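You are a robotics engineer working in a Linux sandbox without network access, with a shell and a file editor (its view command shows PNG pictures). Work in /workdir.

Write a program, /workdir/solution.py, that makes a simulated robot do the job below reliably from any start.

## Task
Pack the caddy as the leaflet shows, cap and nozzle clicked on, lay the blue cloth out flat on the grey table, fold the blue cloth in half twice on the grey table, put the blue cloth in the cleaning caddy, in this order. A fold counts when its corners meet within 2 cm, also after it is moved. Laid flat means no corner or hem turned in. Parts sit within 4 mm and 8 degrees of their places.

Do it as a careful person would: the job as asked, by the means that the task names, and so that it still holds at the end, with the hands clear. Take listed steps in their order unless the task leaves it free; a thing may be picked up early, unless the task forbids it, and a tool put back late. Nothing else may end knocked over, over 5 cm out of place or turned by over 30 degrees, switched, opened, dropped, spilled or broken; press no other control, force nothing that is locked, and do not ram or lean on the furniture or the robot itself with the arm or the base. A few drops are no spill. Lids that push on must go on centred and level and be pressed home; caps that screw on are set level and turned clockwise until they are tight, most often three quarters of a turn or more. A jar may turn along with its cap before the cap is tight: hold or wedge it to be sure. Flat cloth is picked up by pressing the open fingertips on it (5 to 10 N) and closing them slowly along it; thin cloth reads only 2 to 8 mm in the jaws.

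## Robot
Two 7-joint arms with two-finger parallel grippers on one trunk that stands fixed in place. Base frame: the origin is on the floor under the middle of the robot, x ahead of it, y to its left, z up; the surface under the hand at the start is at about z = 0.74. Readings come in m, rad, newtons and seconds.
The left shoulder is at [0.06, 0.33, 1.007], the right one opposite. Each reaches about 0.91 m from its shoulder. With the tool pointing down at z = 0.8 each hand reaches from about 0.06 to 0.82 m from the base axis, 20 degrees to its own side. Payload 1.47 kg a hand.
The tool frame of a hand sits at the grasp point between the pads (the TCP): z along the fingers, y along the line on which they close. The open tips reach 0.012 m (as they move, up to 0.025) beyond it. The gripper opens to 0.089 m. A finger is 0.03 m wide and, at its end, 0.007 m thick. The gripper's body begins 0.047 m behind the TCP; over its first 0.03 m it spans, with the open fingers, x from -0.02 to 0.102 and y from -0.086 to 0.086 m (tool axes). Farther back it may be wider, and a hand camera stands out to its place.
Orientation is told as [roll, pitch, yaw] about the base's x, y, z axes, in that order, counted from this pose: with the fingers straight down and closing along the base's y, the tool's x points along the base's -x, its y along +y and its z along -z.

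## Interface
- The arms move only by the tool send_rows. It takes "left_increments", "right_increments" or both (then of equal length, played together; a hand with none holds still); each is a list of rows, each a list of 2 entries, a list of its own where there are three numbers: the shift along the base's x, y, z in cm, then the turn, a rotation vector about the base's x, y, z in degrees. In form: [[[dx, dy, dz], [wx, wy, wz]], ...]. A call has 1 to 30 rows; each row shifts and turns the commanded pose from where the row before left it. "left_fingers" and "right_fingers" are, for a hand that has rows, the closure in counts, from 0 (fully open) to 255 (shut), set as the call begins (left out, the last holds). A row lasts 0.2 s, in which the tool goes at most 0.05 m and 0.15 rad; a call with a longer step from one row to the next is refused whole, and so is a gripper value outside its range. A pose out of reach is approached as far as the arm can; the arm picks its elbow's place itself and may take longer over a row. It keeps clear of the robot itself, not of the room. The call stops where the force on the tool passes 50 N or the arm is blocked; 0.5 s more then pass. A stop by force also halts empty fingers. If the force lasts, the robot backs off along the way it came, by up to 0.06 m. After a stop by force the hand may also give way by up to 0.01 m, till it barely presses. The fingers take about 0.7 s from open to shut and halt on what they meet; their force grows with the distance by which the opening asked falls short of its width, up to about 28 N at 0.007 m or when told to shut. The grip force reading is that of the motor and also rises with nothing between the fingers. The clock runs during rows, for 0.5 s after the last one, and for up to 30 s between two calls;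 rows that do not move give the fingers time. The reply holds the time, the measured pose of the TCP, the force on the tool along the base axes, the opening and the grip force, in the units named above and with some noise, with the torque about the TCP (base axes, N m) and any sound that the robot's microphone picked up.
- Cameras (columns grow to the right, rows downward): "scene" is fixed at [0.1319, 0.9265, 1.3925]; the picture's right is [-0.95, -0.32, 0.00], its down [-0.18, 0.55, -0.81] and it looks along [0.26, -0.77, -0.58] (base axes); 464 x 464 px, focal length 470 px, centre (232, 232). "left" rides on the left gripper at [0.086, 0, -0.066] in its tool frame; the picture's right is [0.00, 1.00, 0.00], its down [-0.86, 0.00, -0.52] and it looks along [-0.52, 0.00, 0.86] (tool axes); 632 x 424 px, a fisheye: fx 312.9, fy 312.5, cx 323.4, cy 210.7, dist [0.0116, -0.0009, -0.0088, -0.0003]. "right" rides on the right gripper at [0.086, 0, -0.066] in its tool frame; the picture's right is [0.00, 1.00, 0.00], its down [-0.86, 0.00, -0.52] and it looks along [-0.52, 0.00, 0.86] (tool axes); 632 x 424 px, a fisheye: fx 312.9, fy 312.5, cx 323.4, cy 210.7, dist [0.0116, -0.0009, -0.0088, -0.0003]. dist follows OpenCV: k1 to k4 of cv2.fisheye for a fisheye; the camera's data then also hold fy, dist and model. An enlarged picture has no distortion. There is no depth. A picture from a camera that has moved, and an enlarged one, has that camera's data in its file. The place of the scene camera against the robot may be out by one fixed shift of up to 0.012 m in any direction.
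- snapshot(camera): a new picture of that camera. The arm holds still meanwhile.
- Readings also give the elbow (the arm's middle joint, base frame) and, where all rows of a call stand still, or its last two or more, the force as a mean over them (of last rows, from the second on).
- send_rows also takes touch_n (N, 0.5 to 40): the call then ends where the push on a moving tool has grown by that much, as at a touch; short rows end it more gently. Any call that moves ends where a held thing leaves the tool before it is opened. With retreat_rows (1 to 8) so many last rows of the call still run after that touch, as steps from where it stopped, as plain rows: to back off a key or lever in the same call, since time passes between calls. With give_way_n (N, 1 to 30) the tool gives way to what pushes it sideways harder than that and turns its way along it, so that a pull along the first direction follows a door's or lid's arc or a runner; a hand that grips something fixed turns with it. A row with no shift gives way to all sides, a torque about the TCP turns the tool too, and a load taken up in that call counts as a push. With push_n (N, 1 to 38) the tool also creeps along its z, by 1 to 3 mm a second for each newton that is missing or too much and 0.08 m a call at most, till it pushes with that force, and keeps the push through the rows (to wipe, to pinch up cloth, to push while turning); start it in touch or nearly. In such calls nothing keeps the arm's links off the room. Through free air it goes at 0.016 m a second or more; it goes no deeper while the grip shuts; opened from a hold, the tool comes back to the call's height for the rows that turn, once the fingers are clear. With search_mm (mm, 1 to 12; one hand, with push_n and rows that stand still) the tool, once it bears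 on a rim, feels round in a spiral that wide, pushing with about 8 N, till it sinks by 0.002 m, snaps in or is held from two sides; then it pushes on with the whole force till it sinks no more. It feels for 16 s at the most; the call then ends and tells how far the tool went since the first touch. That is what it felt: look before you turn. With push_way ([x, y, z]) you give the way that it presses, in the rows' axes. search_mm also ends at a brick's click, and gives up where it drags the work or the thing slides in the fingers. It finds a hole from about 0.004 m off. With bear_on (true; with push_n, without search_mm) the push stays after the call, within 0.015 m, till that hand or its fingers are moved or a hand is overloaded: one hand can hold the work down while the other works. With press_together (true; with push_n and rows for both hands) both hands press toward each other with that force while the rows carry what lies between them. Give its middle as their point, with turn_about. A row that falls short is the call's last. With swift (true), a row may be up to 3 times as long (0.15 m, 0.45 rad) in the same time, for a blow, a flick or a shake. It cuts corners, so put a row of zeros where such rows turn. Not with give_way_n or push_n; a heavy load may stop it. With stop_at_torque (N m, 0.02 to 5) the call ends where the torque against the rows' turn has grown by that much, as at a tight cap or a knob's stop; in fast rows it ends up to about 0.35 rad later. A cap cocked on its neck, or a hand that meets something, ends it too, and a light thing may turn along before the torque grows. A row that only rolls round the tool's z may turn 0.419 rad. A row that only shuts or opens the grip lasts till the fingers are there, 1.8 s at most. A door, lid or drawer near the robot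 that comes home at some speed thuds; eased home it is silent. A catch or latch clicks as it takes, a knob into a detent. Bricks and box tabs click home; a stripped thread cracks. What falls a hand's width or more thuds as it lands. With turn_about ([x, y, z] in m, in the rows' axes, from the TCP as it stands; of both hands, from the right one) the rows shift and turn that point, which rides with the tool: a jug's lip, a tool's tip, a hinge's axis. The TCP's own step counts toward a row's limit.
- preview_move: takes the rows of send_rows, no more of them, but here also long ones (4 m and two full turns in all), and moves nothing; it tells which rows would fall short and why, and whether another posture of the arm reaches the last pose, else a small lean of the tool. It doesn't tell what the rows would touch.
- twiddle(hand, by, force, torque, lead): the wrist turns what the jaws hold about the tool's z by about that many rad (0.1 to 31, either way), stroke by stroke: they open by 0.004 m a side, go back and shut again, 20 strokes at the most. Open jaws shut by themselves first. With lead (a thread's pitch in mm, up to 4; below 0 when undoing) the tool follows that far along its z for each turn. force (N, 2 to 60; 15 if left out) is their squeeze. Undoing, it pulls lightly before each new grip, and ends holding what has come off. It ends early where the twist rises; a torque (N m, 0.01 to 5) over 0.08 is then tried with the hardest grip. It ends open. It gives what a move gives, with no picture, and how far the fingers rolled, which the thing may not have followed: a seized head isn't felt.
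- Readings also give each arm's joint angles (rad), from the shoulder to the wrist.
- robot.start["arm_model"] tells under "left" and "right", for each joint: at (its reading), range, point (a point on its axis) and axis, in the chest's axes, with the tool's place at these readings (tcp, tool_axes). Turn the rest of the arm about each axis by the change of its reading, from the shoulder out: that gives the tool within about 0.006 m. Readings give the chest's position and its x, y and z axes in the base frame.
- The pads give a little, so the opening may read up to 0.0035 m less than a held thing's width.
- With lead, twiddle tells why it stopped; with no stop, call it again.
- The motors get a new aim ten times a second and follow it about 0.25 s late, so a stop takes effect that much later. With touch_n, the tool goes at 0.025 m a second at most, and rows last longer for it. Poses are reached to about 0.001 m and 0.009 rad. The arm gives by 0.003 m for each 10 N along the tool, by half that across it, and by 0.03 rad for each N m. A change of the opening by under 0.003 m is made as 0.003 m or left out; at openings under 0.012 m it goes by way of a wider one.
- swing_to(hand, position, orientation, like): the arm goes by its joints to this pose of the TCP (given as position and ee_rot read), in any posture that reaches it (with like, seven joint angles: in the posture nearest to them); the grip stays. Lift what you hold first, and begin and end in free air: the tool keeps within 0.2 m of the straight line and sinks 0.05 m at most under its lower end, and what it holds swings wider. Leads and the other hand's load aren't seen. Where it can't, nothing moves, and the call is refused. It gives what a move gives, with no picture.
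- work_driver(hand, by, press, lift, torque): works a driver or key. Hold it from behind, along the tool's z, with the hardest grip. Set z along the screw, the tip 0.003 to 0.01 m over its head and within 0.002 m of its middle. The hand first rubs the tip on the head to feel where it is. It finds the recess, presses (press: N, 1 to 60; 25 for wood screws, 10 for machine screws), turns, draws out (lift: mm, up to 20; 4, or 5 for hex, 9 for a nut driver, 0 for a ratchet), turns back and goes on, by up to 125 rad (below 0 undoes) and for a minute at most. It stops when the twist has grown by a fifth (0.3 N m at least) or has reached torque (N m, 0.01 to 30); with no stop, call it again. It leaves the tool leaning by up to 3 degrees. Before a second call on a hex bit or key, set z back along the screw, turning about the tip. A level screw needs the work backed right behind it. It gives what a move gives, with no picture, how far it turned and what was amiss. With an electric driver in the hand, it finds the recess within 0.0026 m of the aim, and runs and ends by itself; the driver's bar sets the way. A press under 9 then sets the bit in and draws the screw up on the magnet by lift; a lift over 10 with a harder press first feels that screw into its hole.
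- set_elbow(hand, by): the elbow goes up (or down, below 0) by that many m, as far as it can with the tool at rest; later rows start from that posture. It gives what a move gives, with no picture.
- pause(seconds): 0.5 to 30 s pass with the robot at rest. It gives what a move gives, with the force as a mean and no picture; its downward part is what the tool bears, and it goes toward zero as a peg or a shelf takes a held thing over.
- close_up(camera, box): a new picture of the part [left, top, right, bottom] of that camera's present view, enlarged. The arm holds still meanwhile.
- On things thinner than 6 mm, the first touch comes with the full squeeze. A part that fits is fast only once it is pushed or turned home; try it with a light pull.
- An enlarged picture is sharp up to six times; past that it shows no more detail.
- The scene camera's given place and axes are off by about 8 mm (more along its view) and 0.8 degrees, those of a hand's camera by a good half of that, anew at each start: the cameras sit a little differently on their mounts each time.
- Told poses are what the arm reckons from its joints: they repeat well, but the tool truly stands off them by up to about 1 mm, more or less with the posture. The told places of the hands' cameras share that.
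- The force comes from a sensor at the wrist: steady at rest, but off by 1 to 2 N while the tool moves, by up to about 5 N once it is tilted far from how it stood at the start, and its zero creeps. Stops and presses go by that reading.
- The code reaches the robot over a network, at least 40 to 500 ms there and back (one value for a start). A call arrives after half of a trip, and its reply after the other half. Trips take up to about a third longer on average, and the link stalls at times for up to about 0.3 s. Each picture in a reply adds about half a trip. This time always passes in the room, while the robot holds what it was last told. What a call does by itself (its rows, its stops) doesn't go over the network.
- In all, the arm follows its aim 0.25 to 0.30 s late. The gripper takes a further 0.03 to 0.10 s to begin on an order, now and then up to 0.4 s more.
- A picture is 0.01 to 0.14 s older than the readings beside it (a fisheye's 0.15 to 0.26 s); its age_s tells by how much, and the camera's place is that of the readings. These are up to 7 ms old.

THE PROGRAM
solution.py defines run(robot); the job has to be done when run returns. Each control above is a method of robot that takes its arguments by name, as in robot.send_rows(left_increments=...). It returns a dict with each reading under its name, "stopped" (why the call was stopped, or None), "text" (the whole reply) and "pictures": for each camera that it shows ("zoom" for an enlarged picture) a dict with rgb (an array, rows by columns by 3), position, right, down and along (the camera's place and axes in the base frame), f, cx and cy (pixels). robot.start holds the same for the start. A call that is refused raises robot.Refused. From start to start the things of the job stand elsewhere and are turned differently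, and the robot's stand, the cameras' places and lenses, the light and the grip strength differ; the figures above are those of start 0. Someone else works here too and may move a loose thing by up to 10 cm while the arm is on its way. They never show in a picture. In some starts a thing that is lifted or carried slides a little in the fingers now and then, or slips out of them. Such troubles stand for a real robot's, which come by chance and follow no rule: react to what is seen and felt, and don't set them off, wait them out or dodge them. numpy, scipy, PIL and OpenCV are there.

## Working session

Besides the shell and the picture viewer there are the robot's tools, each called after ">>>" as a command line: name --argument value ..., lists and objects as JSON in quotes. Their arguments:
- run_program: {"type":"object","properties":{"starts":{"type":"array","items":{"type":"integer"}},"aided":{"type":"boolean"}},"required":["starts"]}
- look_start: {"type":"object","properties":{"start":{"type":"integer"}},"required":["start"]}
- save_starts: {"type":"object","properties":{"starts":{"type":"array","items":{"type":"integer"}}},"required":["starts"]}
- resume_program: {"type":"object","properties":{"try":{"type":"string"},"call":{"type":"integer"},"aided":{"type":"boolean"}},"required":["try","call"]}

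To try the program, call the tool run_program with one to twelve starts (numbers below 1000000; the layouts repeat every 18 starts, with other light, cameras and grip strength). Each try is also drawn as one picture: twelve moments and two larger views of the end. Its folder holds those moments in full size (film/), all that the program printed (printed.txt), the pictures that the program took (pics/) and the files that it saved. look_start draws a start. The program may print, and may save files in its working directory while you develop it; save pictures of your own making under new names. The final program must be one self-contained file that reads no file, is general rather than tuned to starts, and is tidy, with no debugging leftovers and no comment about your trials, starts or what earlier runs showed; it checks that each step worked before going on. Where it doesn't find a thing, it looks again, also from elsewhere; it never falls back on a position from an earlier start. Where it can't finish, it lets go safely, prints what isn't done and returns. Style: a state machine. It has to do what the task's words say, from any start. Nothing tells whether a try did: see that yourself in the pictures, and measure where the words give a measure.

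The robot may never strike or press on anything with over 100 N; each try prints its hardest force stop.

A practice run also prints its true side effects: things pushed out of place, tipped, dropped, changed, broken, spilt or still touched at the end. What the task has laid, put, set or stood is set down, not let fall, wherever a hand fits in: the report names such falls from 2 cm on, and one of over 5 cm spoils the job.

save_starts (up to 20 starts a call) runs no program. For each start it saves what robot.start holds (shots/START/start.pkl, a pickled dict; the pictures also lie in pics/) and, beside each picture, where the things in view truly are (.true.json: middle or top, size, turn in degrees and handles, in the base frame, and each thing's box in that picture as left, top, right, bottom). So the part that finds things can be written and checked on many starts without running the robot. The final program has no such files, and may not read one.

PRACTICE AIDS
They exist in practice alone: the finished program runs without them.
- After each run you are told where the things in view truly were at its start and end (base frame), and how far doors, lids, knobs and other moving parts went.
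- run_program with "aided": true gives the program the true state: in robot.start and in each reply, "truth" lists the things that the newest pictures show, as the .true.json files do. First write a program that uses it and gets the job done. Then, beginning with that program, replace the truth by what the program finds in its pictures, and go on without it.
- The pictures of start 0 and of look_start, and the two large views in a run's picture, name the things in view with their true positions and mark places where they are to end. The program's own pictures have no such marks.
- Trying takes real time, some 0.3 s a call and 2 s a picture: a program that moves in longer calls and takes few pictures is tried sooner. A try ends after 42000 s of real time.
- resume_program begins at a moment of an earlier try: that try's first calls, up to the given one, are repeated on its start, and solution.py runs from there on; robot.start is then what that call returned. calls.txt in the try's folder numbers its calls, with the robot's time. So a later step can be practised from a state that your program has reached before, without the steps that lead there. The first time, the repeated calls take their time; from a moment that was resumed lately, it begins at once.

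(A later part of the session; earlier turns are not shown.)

```bash
cd /workdir; wc -l src/*.py exp/*.py | tail -40; cat src/h_fold.py
```

```text
    14 src/camx.py
   141 src/d_room.py
    40 src/dev.py
    51 src/dev2.py
   183 src/e_plan.py
   318 src/f_cloth.py
   485 src/g_pack.py
   448 src/h_fold.py
    57 src/xlib.py
    56 exp/c1.py
    41 exp/c2.py
     2 exp/cl.py
    30 exp/d1.py
    25 exp/e1.py
    10 exp/e10.py
    10 exp/e11.py
    33 exp/e2.py
    71 exp/e3.py
    81 exp/e4.py
    18 exp/e5.py
   104 exp/e6.py
   113 exp/e7.py
    54 exp/e8.py
    54 exp/e9.py
    10 exp/full.py
    73 exp/lib10.py
    95 exp/lib11.py
   100 exp/lib8.py
    14 exp/m1.py
     5 exp/p1.py
    12 exp/r1.py
    11 exp/r2.py
    10 exp/r3.py
    18 exp/r4.py
    38 exp/r5.py
    25 exp/r6.py
    42 exp/r7.py
    28 exp/rlib.py
    15 exp/rs.py
  4086 total


# ---------------------------------------------------------------- folding the cloth

STEPS = ("pack the caddy", "lay the cloth out flat", "fold the cloth once", "fold the cloth twice", "put the cloth in the caddy")


class Folder(Packer):
    """The states that lay the cloth flat, fold it twice and put it in the caddy."""

    def __init__(self, robot):
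        super().__init__(robot)
        self.hem = self.quad = self.hem_end = self.unrolling = self.flap = self.open_side = self.stowing = None
        self.grips, self.pinched, self.misleading = {}, {}, []
        self.cloth_centre, self.shear, self.steps_done = np.array([0.44, 0.0, TABLE]), 0.0, 0

    def after_packing(self):
        self.steps_done = 1
        if self.room.cloth.any():
            self.cloth_centre = GRID[self.room.cloth].mean(0)
        return self.find_corners

    def go(self, routes, step=Body.STEP, gap=None, **options):
        gaps = None if gap is None else dict.fromkeys(routes, gap)
        return self.body.follow(self.body.through(routes, step), gaps, **options)

    def shift(self, hands, shifts, step=Body.STEP, gap=None, **options):
        """Moves the hands through places that are given from where each of them is."""
        return self.go({hand: [(self.body.at(hand) + shift, None) for shift in shifts] for hand in hands}, step, gap, **options)

    def holds_cloth(self, hands):
        return all(self.body.gap(hand) > 0.0008 for hand in hands)

    def planner(self):
        return ClothPlanner(self.body, self.room)

    def outline(self, hand, point, radius):
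        return Outline(self.cameras.look(hand, point + radius * SPOKES, 0.0))

    def note_cloth(self, outline):
        """Takes the cloth's place from an outline, and tells whether that is where it was expected."""
        before = self.cloth_centre
        if outline.area > 0.005:
            self.cloth_centre = at_height(outline.points.mean(0), TABLE)
            self.room.cloth = paint(np.zeros(GRID.shape[:2], np.float32), outline.points, 1) > 0
        return outline.area > 0.005 and np.linalg.norm(self.cloth_centre - before) < 0.06

    def look_at_folded(self, radius):
        """The cloth's four sides as seen from straight above; the other hand meanwhile looks where the caddy is."""
        for _ in range(3):
            x, y, _ = self.cloth_centre
            caddy = self.room.slabs[CADDY].centre
            self.travel({"left": overhead(x, y, 0.99 + radius, 20), "right": overhead(caddy[0], min(caddy[1], y - 0.33))},
                        gaps=dict.fromkeys(HANDS, FULL_GAP))
            outline = self.outline("left", self.cloth_centre, radius)
            if outline.seen.mean() < 0.9:
                outline = Outline(self.cameras.look("left"))
            if self.note_cloth(outline):
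                break
        self.see_slab(CADDY, self.cameras.look("right"))
        return outline.quad

    def hover(self, poses, gap=FULL_GAP):
        return self.travel({hand: (at_height(p, 0.86), R) for hand, (p, R) in poses.items()}, gaps=dict.fromkeys(poses, gap))

    def see_corner(self, hand, corner, within=0.025):
        return self.outline(hand, corner.point, within + 0.045).corner_near(corner.point, corner.outward, within)

    def still_there(self, hand, corner):
        """Whether a close look shows a corner of the folded cloth where it was."""
        points = self.outline(hand, corner.point, 0.07).points
        return np.linalg.norm(points[(points @ corner.outward).argmax()] - corner.point) < 0.025

    def trust(self, corner):
        """A corner's score, less for each time that a try near it came to nothing."""
        return corner.score - 0.5 * sum(np.linalg.norm(corner.point - point) < 0.015 for point in self.misleading)

    def find_corners(self):
        """Looks at the crumpled cloth from both sides, and picks two corners that share a hem, or else one."""
        self.attempt("find two corners of the cloth", 12)
        x, y, _ = self.cloth_centre
        self.room.cloth_top, self.steps_done, self.pinched = TABLE + 0.075, 1, {}
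        self.travel({hand: overhead(x, y + 0.15 * side, 1.14, 22) for hand, side in SIDE.items()},
                    gaps=dict.fromkeys(HANDS, FULL_GAP))
        wide = {hand: self.cameras.look(hand) for hand in HANDS}
        self.see_slab(CADDY, wide["right"])
        self.see_slab(BOARD, wide["left"])
        whole = max((Outline(view) for view in wide.values()), key=lambda outline: outline.area)
        if not self.note_cloth(whole):
            return self.find_corners if whole.area > 0.005 else self.find_cloth
        planner = self.planner()
        places = {way: planner.flat_place(way) for way in (1, -1)}
        if places[1][1] < 0.006 and BOARD in self.room.slabs and self.attempts["make room for the cloth"] < 2:
            return self.widen_gap
        outlines = {hand: Outline(self.cameras.look(hand, whole.points[::10], 0.02)) for hand in HANDS}
        hems = {way: hem for way, (hem, _) in places.items()}
        if self.choose_pair(planner, outlines, hems):
            return self.take_corners
        if not self.choose_corner(planner, outlines, hems):
            return self.find_corners
        (hand, (corner, along)), = self.grips.items()
        has_room = planner.ease([{hand: [pinch_pose(corner.point, *corner.hem(along))]}], 0.04)[0] > 0.02
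        return self.take_corners if has_room else self.slide_corner

    def pair_merit(self, outline, left, right, way):
        """How likely two corners are the ends of one hem that runs round the far (1) or the near side (-1)."""
        start = outline.index_of(right.point)
        length = way * (outline.index_of(left.point) - start) % len(outline.points)
        apart = left.point - right.point
        if apart[1] < 0.1 or not 250 < length < 400 or np.linalg.norm(apart) > CLOTH_SIDE + 0.02:
            return -9.0
        return (min(self.trust(left), self.trust(right)) + 0.3 * (self.trust(left) + self.trust(right)) - 0.2 * (way < 0)
                - 50 * max(outline.hollow(start, way * length) - 0.012, 0) - 0.02 * max(length - 365, 0))

    def choose_pair(self, planner, outlines, hems):
        pairs = [(self.pair_merit(outlines["left"], left, right, way), way, {"left": left, "right": right})
                 for left, right, way in product(*(outlines[hand].corners[:5] for hand in HANDS), hems)]
        for merit, way, corners in sorted(pairs, key=lambda pair: -pair[0]):
            if merit < 0.5:
                break
            grips = {hand: (corner, corner.edges[int(SIDE[hand] * way < 0)]) for hand, corner in corners.items()}
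            hang = replace(hems[way], half=0.135).routes(LAYING[:1])
            routes = {hand: [pinch_pose(corner.point, *corner.hem(along))] + hang[hand] for hand, (corner, along) in grips.items()}
            if planner.ease([routes], 0.04, 0.12)[0] > 0.02:
                self.hem, self.grips, self.unrolling = hems[way], grips, None
                return True
        return False

    def choose_corner(self, planner, outlines, hems):
        """Picks a corner from which a free hem leads off, to be drawn straight towards the side of the hand that takes it."""
        choices = []
        for (hand, outline), spin in product(outlines.items(), (1, -1)):
            for corner in outline.corners[:4]:
                start, along = outline.index_of(corner.point), corner.edges[int(spin > 0)]
                end = outline.points[(start + 310 * spin) % len(outline.points)]
                chord = corner.point - end
                way = heading(azimuth_of(chord) + spin * 3.2 * max(0.41 - np.linalg.norm(chord), 0))
                if way[1] * SIDE[hand] > 0.5:
                    route, ease = planner.unrolling(hand, end, way)
                    merit = self.trust(corner) - 30 * outline.hollow(start, 310 * spin) - 0.2 * (spin * SIDE[hand] > 0)
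                    choices += [(merit, hand, corner, along, end, route, -spin * SIDE[hand])] * int(ease > 0.02)
        if choices:
            _, hand, corner, along, self.hem_end, self.unrolling, way = max(choices, key=lambda choice: choice[0])
            self.hem, self.grips = hems[way], {hand: (corner, along)}
        return bool(choices)

    def slide_corner(self):
        """Presses lightly on a corner that lies too close to something, and slides it clear."""
        (hand, (corner, along)), = self.grips.items()
        route = self.planner().sliding(hand, corner, along)
        if route is None:
            self.misleading += [corner.point] * 3
        elif self.hover({hand: route[0]}) and self.still_there(hand, corner):
            self.go({hand: [(route[0][0] + z * UP, None) for z in (0.08, 0.07, 0.008)]}, 0.02, 0)
            self.go({hand: route[:1] * 3}, push_n=4)
            self.shift([hand], [route[1][0] - route[0][0]], 0.008, push_n=4)
            self.shift([hand], [0.02 * UP, 0.08 * UP], 0.02)
        return self.find_corners

    def find_cloth(self):
        x, y = LOOKOUTS[self.attempt("find the cloth", 6) % len(LOOKOUTS)]
        self.note_cloth(Outline(self.look_down_on(x, y)))
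        return self.find_corners

    def widen_gap(self):
        """Pushes the end of the board that is in the cloth's way a little aside."""
        self.attempt("make room for the cloth", 2)
        board = self.room.slabs[BOARD]
        x, y, _ = board.own(min(self.room.slabs[CADDY].place(CADDY.outline), key=lambda corner: -corner[1]))
        ends = [board.place([0, along, 0]) for along in (0.11, -0.11)]
        self.push_board(np.sign(x), (0.11, -0.11)[int(np.argmin([end[1] for end in ends]))], 0.012 + 0.05)
        return self.find_corners

    def push_board(self, side, along, distance):
        """Pushes against one of the board's long sides with the shut fingers of the left hand."""
        board, arm = self.room.slabs[BOARD], self.body.arms["left"]
        p, push = at_height(board.place([side * 0.056, along, 0]), TABLE + 0.032), -side * heading(board.yaw)
        R = max((tool_axes(board.yaw + flip * np.pi / 2) for flip in (1, -1)), key=lambda R: arm.slack(arm.posture(p, R)))
        self.park("right")
        self.travel({"left": (p + 0.035 * UP, R)}, gaps={"left": 0})
        if not self.body.move("left", p, R, step=0.005, touch_n=4)["stopped"]:
            self.body.move("left", p + distance * push, R, step=0.005, touch_n=15)
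        self.shift(["left"], [-0.008 * push, 0.06 * UP - 0.008 * push])

    def pinch(self, grips):
        """Pinches the hem beside each of these corners after a close look; gives the corners that are then held."""
        held = {}
        for gap, outside in ((0.04, 0.005), (0.05, 0.01)):
            todo = {hand: grip for hand, grip in grips.items() if hand not in held}
            if not todo or not self.hover({hand: pinch_pose(corner.point, *corner.hem(along)) for hand, (corner, along) in todo.items()}):
                break
            seen = {hand: self.see_corner(hand, corner, 0.04 if gap > 0.04 else 0.025) for hand, (corner, _) in todo.items()}
            if None in seen.values():
                break
            grips = grips | {hand: (seen[hand], along) for hand, (_, along) in todo.items()}
            poses = {hand: pinch_pose(seen[hand].point, *seen[hand].hem(todo[hand][1]), gap, outside) for hand in todo}
            self.go({hand: [(p + 0.06 * UP, R), (p + 0.03 * UP, R), (p + 0.008 * UP, R)] for hand, (p, R) in poses.items()},
                    0.02, gap)
            self.go({hand: [pose] * 3 for hand, pose in poses.items()}, push_n=7)
            self.shift(todo, [0.0005 * UP] * 2, gap=0)
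            held |= {hand: seen[hand] for hand in todo if self.holds_cloth([hand])}
            missed = [hand for hand in todo if hand not in held]
            if missed:
                self.shift(missed, [0.02 * UP, 0.06 * UP], 0.02)
        self.misleading += [corner.point for hand, (corner, _) in grips.items() if hand not in held]
        return held

    def let_cloth_go(self, hands, out):
        """Opens while moving outward, so that the pinched pleat unrolls."""
        self.shift(hands, [0.05 * out, 0.05 * out + 0.03 * UP], 0.025, 0.05)
        self.pinched = {}

    def take_corners(self):
        self.pinched |= self.pinch({hand: grip for hand, grip in self.grips.items() if hand not in self.pinched})
        if len(self.pinched) == 2:
            return self.hang_cloth
        if len(self.pinched) == 1 and self.unrolling is None:
            hand, = self.pinched
            self.hem_end = self.grips[other(hand)][0].point
            self.unrolling, _ = self.planner().unrolling(hand, self.hem_end, SIDE[hand] * self.hem.line)
        return self.unroll_hem if self.pinched else self.find_corners

    def unroll_hem(self):
        """Peels the hem up by the corner that is held and draws it straight, which brings its other end out."""
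        hand, = self.pinched
        if not self.unrolling:
            return self.put_corner_down
        x, y, _ = self.hem_end
        self.travel({other(hand): overhead(x, y - 0.09 * SIDE[hand], 1.08, 22)}, gaps={other(hand): FULL_GAP})
        self.go({hand: [(self.body.at(hand) + 0.05 * UP, None)] + self.unrolling}, 0.03)
        if not self.holds_cloth([hand]):
            return self.find_corners
        p, R = self.unrolling[-1]
        further = [(p - 0.05 * R[:, 0] + 0.06 * UP, R), (p - 0.05 * R[:, 0], R)]
        self.unrolling = further if len(self.unrolling) > 2 and self.planner().ease([{hand: further}], 0.04)[0] > 0.02 else []
        return self.find_hem_end

    def find_hem_end(self):
        """Looks for the corner at the end of the hem that runs down from the hand."""
        holder, = self.pinched
        hand, p = other(holder), self.body.at(holder)
        edge = int(SIDE[hand] * self.hem.out[0] < 0)
        ends = [corner for corner in self.outline(hand, self.hem_end, 0.13).corners
                if 0.2 < np.linalg.norm(corner.point - p) < CLOTH_SIDE + 0.02
                and angle(corner.edges[edge], at_height(p - corner.point, 0)) < 0.6]
        end = max(ends, key=self.trust, default=None)
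        if end is None or self.trust(end) < (0.2 if self.unrolling else -0.6):
            return self.unroll_hem
        self.grips[hand], self.hem_end = (end, end.edges[edge]), end.point
        return self.take_corners

    def put_corner_down(self):
        (hand, corner), = self.pinched.items()
        p, R = pinch_pose(corner.point, *corner.hem(self.grips[hand][1]))
        self.go({hand: [(at_height(p, 0.9), R), (at_height(p, 0.8), R)]}, 0.03)
        self.let_cloth_go([hand], 0.6 * corner.hem(self.grips[hand][1])[1])
        self.misleading.append(corner.point)
        return self.find_corners

    def hang_cloth(self):
        """Lifts the cloth by two corners till it hangs free, and stretches the hem between them."""
        self.attempt("lay the cloth flat", 7)
        hang = replace(self.hem, half=0.135).routes(LAYING[:1])
        self.go({hand: [(self.body.at(hand) + 0.05 * UP, None)] + hang[hand] for hand in HANDS})
        self.go(replace(self.hem, half=0.175).routes(LAYING[:1]), touch_n=2)
        return self.draw_out

    def draw_out(self):
        self.hem.half = np.linalg.norm(self.body.at("left") - self.body.at("right")) / 2 - 0.002
        self.go(self.hem.routes(LAYING), 0.035)
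        self.let_cloth_go(HANDS, self.hem.out)
        self.cloth_centre, self.misleading = self.hem.middle, []
        return self.check_flat

    def check_flat(self):
        self.quad = self.look_at_folded(0.24)
        if self.quad is None or not self.quad.is_flat(0.009 + 0.0015 * self.attempts["lay the cloth flat"]):
            return self.find_corners
        self.room.cloth_top, self.steps_done = TABLE + 0.03, 2
        return self.first_fold

    def first_fold(self):
        """Lifts the cloth by its near hem and lays half of it down, turned so that the hands can later take an end."""
        self.attempt("fold the cloth", 5)
        out = self.quad.normal(-heading(0))
        line, planner = np.cross(out, UP), self.planner()
        self.hem = planner.strip_place(self.quad.centre)
        corners = {hand: self.quad.corner(out + side * line) for hand, side in SIDE.items()}
        far = [self.quad.corner(side * line - out).point for side in SIDE.values()]
        self.shear = (corners["left"].point + corners["right"].point - far[0] - far[1]) @ unit(far[0] - far[1]) / 2
        self.pinched = self.pinch({hand: (corners[hand], -side * line) for hand, side in SIDE.items()})
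        if len(self.pinched) < 2:
            if self.pinched:
                self.shift(self.pinched, [0.035 * UP], 0.02)
                self.let_cloth_go(self.pinched, out)
            return self.check_flat
        self.hem.half = np.linalg.norm(self.body.at("left") - self.body.at("right")) / 2
        lifted = Hem(self.quad.centre, line, out, self.hem.half)
        routes = {hand: [(self.body.at(hand) + 0.03 * UP, None)] + route
                  for hand, route in lifted.routes([(0.07, 1.0), (0.04, HANG + 0.01)]).items()}
        start, swing = lifted.middle + 0.04 * out, (azimuth_of(self.hem.line) - azimuth_of(line) + np.pi) % (2 * np.pi) - np.pi
        for share in np.linspace(0, 1, 7)[1:]:
            R = turn(share * swing * UP)
            turned = Hem(start + share * (self.hem.middle - start), R @ line, R @ out, self.hem.half)
            routes = {hand: routes[hand] + route for hand, route in turned.routes([(0, HANG + 0.01 - 0.005 * share)]).items()}
        self.go(routes, 0.035)
        self.body.still(HANDS, 2)
        self.go(self.hem.routes(HALVING[1:]), 0.03)
        return self.close_first_fold

    def close_first_fold(self):
        """Looks where the lower corners lie and brings the held ones down on them, sharing out the cloth's skew;
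        the lower layer is left standing out a little at the far end."""
        hem, targets = self.hem, {}
        for hand, side in SIDE.items():
            expected = Corner(hem.middle + side * CLOTH_SIDE / 2 * hem.line, np.array([-hem.out, -side * hem.line]))
            seen = self.outline(hand, expected.point, 0.09).square_corner(expected, 0.05) or expected
            targets[hand] = seen.point + max(self.shear / 2, 0.002) * hem.line + self.shear / 2 * side * hem.out
        line = unit(at_height(targets["left"] - targets["right"], 0))
        self.hem = Hem((targets["left"] + targets["right"]) / 2, line, np.cross(UP, line), hem.half)
        self.go(self.hem.routes([(-0.057, 0.825), (-0.045, 0.81)]), 0.02)
        self.let_cloth_go(HANDS, self.hem.out)
        self.cloth_centre, self.open_side = self.hem.middle - CLOTH_SIDE / 4 * self.hem.out, self.hem.out
        return self.check_first_fold

    def check_first_fold(self):
        self.quad = self.look_at_folded(0.22)
        if self.quad is None or not self.quad.measures(CLOTH_SIDE + 0.004, CLOTH_SIDE / 2, 0.022):
            return self.find_corners
        self.steps_done, self.open_side = 3, self.quad.normal(self.open_side)
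        return self.second_fold

    def second_fold(self):
        """Ploughs up both layers at the far end, with the outer fingers on the table."""
        self.attempt("fold the cloth again", 6)
        end, gap = self.quad.normal(np.cross(UP, self.open_side)), 0.048
        corner, across = self.quad.corner(self.open_side + 2 * end), np.cross(end, UP)
        lean = turn(np.radians(4) * np.cross(UP, end))
        tips = {hand: (at_height(place + 0.005 * end, TABLE + 0.0003), lean @ tool_axes(azimuth_of(camera)))
                for hand, (place, camera) in side_by_side(corner.point, end, across).items()}
        poses = {hand: (by_tip(tip, R, gap, end), R) for hand, (tip, R) in tips.items()}
        self.hover({hand: (p + (0.02 if hand == "right" else 0.1) * R[:, 0], R) for hand, (p, R) in poses.items()})
        if not self.still_there("right", corner):
            return self.check_first_fold
        self.go({hand: [(p + 0.07 * UP, R), (p + 0.012 * UP, R), (p + 0.003 * UP, R)] for hand, (p, R) in poses.items()}, 0.025, gap)
        if not all(self.body.is_at(hand, p + 0.003 * UP, R, 0.006) for hand, (p, R) in poses.items()):
            self.shift(HANDS, [0.08 * UP])
            return self.check_first_fold
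        self.go({hand: [(p - 0.001 * UP, R)] * 3 for hand, (p, R) in poses.items()}, push_n=5)
        for share in (2 / 3, 1 / 3):
            self.shift(HANDS, [-gap / 6 * end], gap=share * gap, push_n=5)
        self.shift(HANDS, [-0.005 * end + 0.001 * UP] * 2, gap=0)
        if not self.holds_cloth(HANDS):
            self.shift(HANDS, [np.zeros(3), 0.02 * end + 0.01 * UP, 0.02 * end + 0.06 * UP], 0.02, 0.03)
            return self.check_first_fold
        self.flap = (corner, end)
        return self.close_second_fold

    def close_second_fold(self):
        """Turns the end over, looks whether the strip has slid meanwhile, and wipes the held hems down on the near ones."""
        corner, end = self.flap
        across, target = np.cross(end, UP), self.quad.corner(self.open_side - 2 * end)
        goal = target.point + 0.047 * end + (self.body.at("right") - corner.point) @ across * across
        way = at_height(goal - self.body.at("right"), 0)
        self.shift(HANDS, [share * way + z * UP for share, z in ((0.02, 0.02), (0.2, 0.09), (0.5, 0.12), (0.8, 0.075))], 0.025)
        seen = self.outline("right", target.point, 0.08).square_corner(target, 0.03) or target
        way = at_height(goal + (seen.point - target.point) @ end * end, 0.781) - self.body.at("right")
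        self.shift(HANDS, [way + 0.012 * end + 0.015 * UP, way], 0.02)
        self.shift(HANDS, [-0.065 * end, -0.07 * end + 0.03 * UP], 0.02, 0.03)
        self.go({hand: [(self.body.at(hand) + 0.06 * self.body.pose(hand)[1][:, 0] + 0.07 * UP, None)] for hand in HANDS})
        self.cloth_centre = target.point + CLOTH_SIDE / 4 * (end - across)
        return self.check_second_fold

    def check_second_fold(self):
        self.quad = self.look_at_folded(0.15)
        if self.quad is None or not self.quad.measures(CLOTH_SIDE / 2 + 0.003, CLOTH_SIDE / 2 + 0.003, 0.025):
            return self.find_corners
        self.steps_done, self.open_side = 4, self.quad.normal(self.open_side)
        return self.take_folded if self.open_corner().point[0] < NEAR_EDGE - OVERHANG + 0.005 else self.push_to_edge

    def open_corner(self):
        """The corner of the twice folded cloth at which its own four corners lie."""
        return self.quad.corner(self.open_side + np.cross(self.open_side, UP))

    def push_to_edge(self):
        """Pushes the folded cloth by its far side, with the open fingers, till its open corner is over the table's edge."""
        self.attempt("bring the cloth to the table's edge", 5)
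        forward = self.quad.normal(np.cross(self.open_side, UP))
        distance = (NEAR_EDGE - OVERHANG - self.open_corner().point[0]) / forward[0]
        back = np.mean([self.quad.corner(side * self.open_side - forward).point for side in (1, -1)], axis=0)
        touch, R = at_height(back - 0.011 * forward, TABLE + tip_length(FULL_GAP) + 0.0015), tool_axes(azimuth_of(-forward))
        start = touch - 0.016 * forward
        if self.hover({"left": (start, R)}):
            self.go({"left": [(start + 0.02 * UP, R), (start, R), (start, R)]}, 0.02)
            self.go({"left": [(touch + distance * forward, R)]}, 0.012)
            self.shift(["left"], [-0.012 * forward, 0.1 * UP - 0.012 * forward])
            self.cloth_centre = self.cloth_centre + distance * forward
        return self.check_second_fold

    def take_folded(self):
        """Reaches under the open corner where it stands out, and takes all four layers by their faces."""
        self.attempt("pick up the folded cloth", 4)
        corner, gap = self.open_corner(), 0.06
        x = max(corner.point[0] - 0.003, NEAR_EDGE - 0.024)

        def poses(stations, gap=gap):
            return {"right": [under_edge(corner.point, x, z, gap) for x, z in stations]}

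        self.travel({"left": overhead(*LOOKOUTS[0])})
        if not self.travel({"right": under_edge(corner.point, x - 0.03, 0.82, gap)}, gaps={"right": gap}):
            return self.check_second_fold
        if not self.still_there("right", corner):
            return self.check_second_fold
        self.go(poses([(x - 0.012, TABLE + 0.02), (x - 0.002, TABLE + 0.006)]), 0.02)
        self.go(poses([(x, TABLE + 0.003), (NEAR_EDGE - 0.014, TABLE - 0.003), (NEAR_EDGE - 0.004, TABLE - 0.014),
                       (NEAR_EDGE - 0.003, TABLE - 0.012)]), 0.005, touch_n=4)
        self.go(poses([(NEAR_EDGE - 0.0025, TABLE + 0.002), (NEAR_EDGE + 0.003, TABLE + 0.004)]), 0.006)
        for narrower in (0.04, 0.02, 0.0):
            self.go(poses([(NEAR_EDGE + 0.003, TABLE + 0.004)], max(narrower, 0.006)), gap=narrower)
        if self.holds_cloth(["right"]):
            return self.stow_folded
        self.shift(["right"], [np.zeros(3), [-0.02, 0, 0.03], [-0.02, 0, 0.08]], 0.02, 0.04)
        return self.check_second_fold

    def stow_folded(self):
        """Lifts the cloth till it hangs by that corner, and draws it into the caddy's tray."""
        route, way = self.planner().stowing()
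        p, R = self.body.pose("right")
        self.go({"right": [(p + [0.005, 0, 0.03], R), (p + [0.07, 0, 0.13], R), (p + [0.12, 0, 0.3], tool_axes(-np.pi / 2))]}, 0.03)
        self.go({"right": [(at_height(self.body.at("right"), route[0][0][2]), None)]}, 0.03)
        self.body.follow({"right": self.body.rows_along("right", self.body.way_round("right", *route[0]), 0.035)})
        self.body.still(["right"], 2)
        if not self.holds_cloth(["right"]):
            return self.find_corners
        self.go({"right": route}, 0.025)
        self.shift(["right"], [0.012 * way + 0.004 * UP, 0.03 * way + 0.03 * UP, 0.03 * way + 0.08 * UP], 0.015, 0.035)
        return self.check_stowed

    def check_stowed(self):
        tray = self.room.slabs[CADDY].place(CADDY.pockets[0].mean(0))
        self.travel({"right": overhead(*tray[:2], 1.1, 20)}, gaps={"right": FULL_GAP})
        self.outline("right", tray, 0.17)
        self.steps_done = 5
        return self.finish

    def finish(self):
        for hand in HANDS:
            self.park(hand)
```

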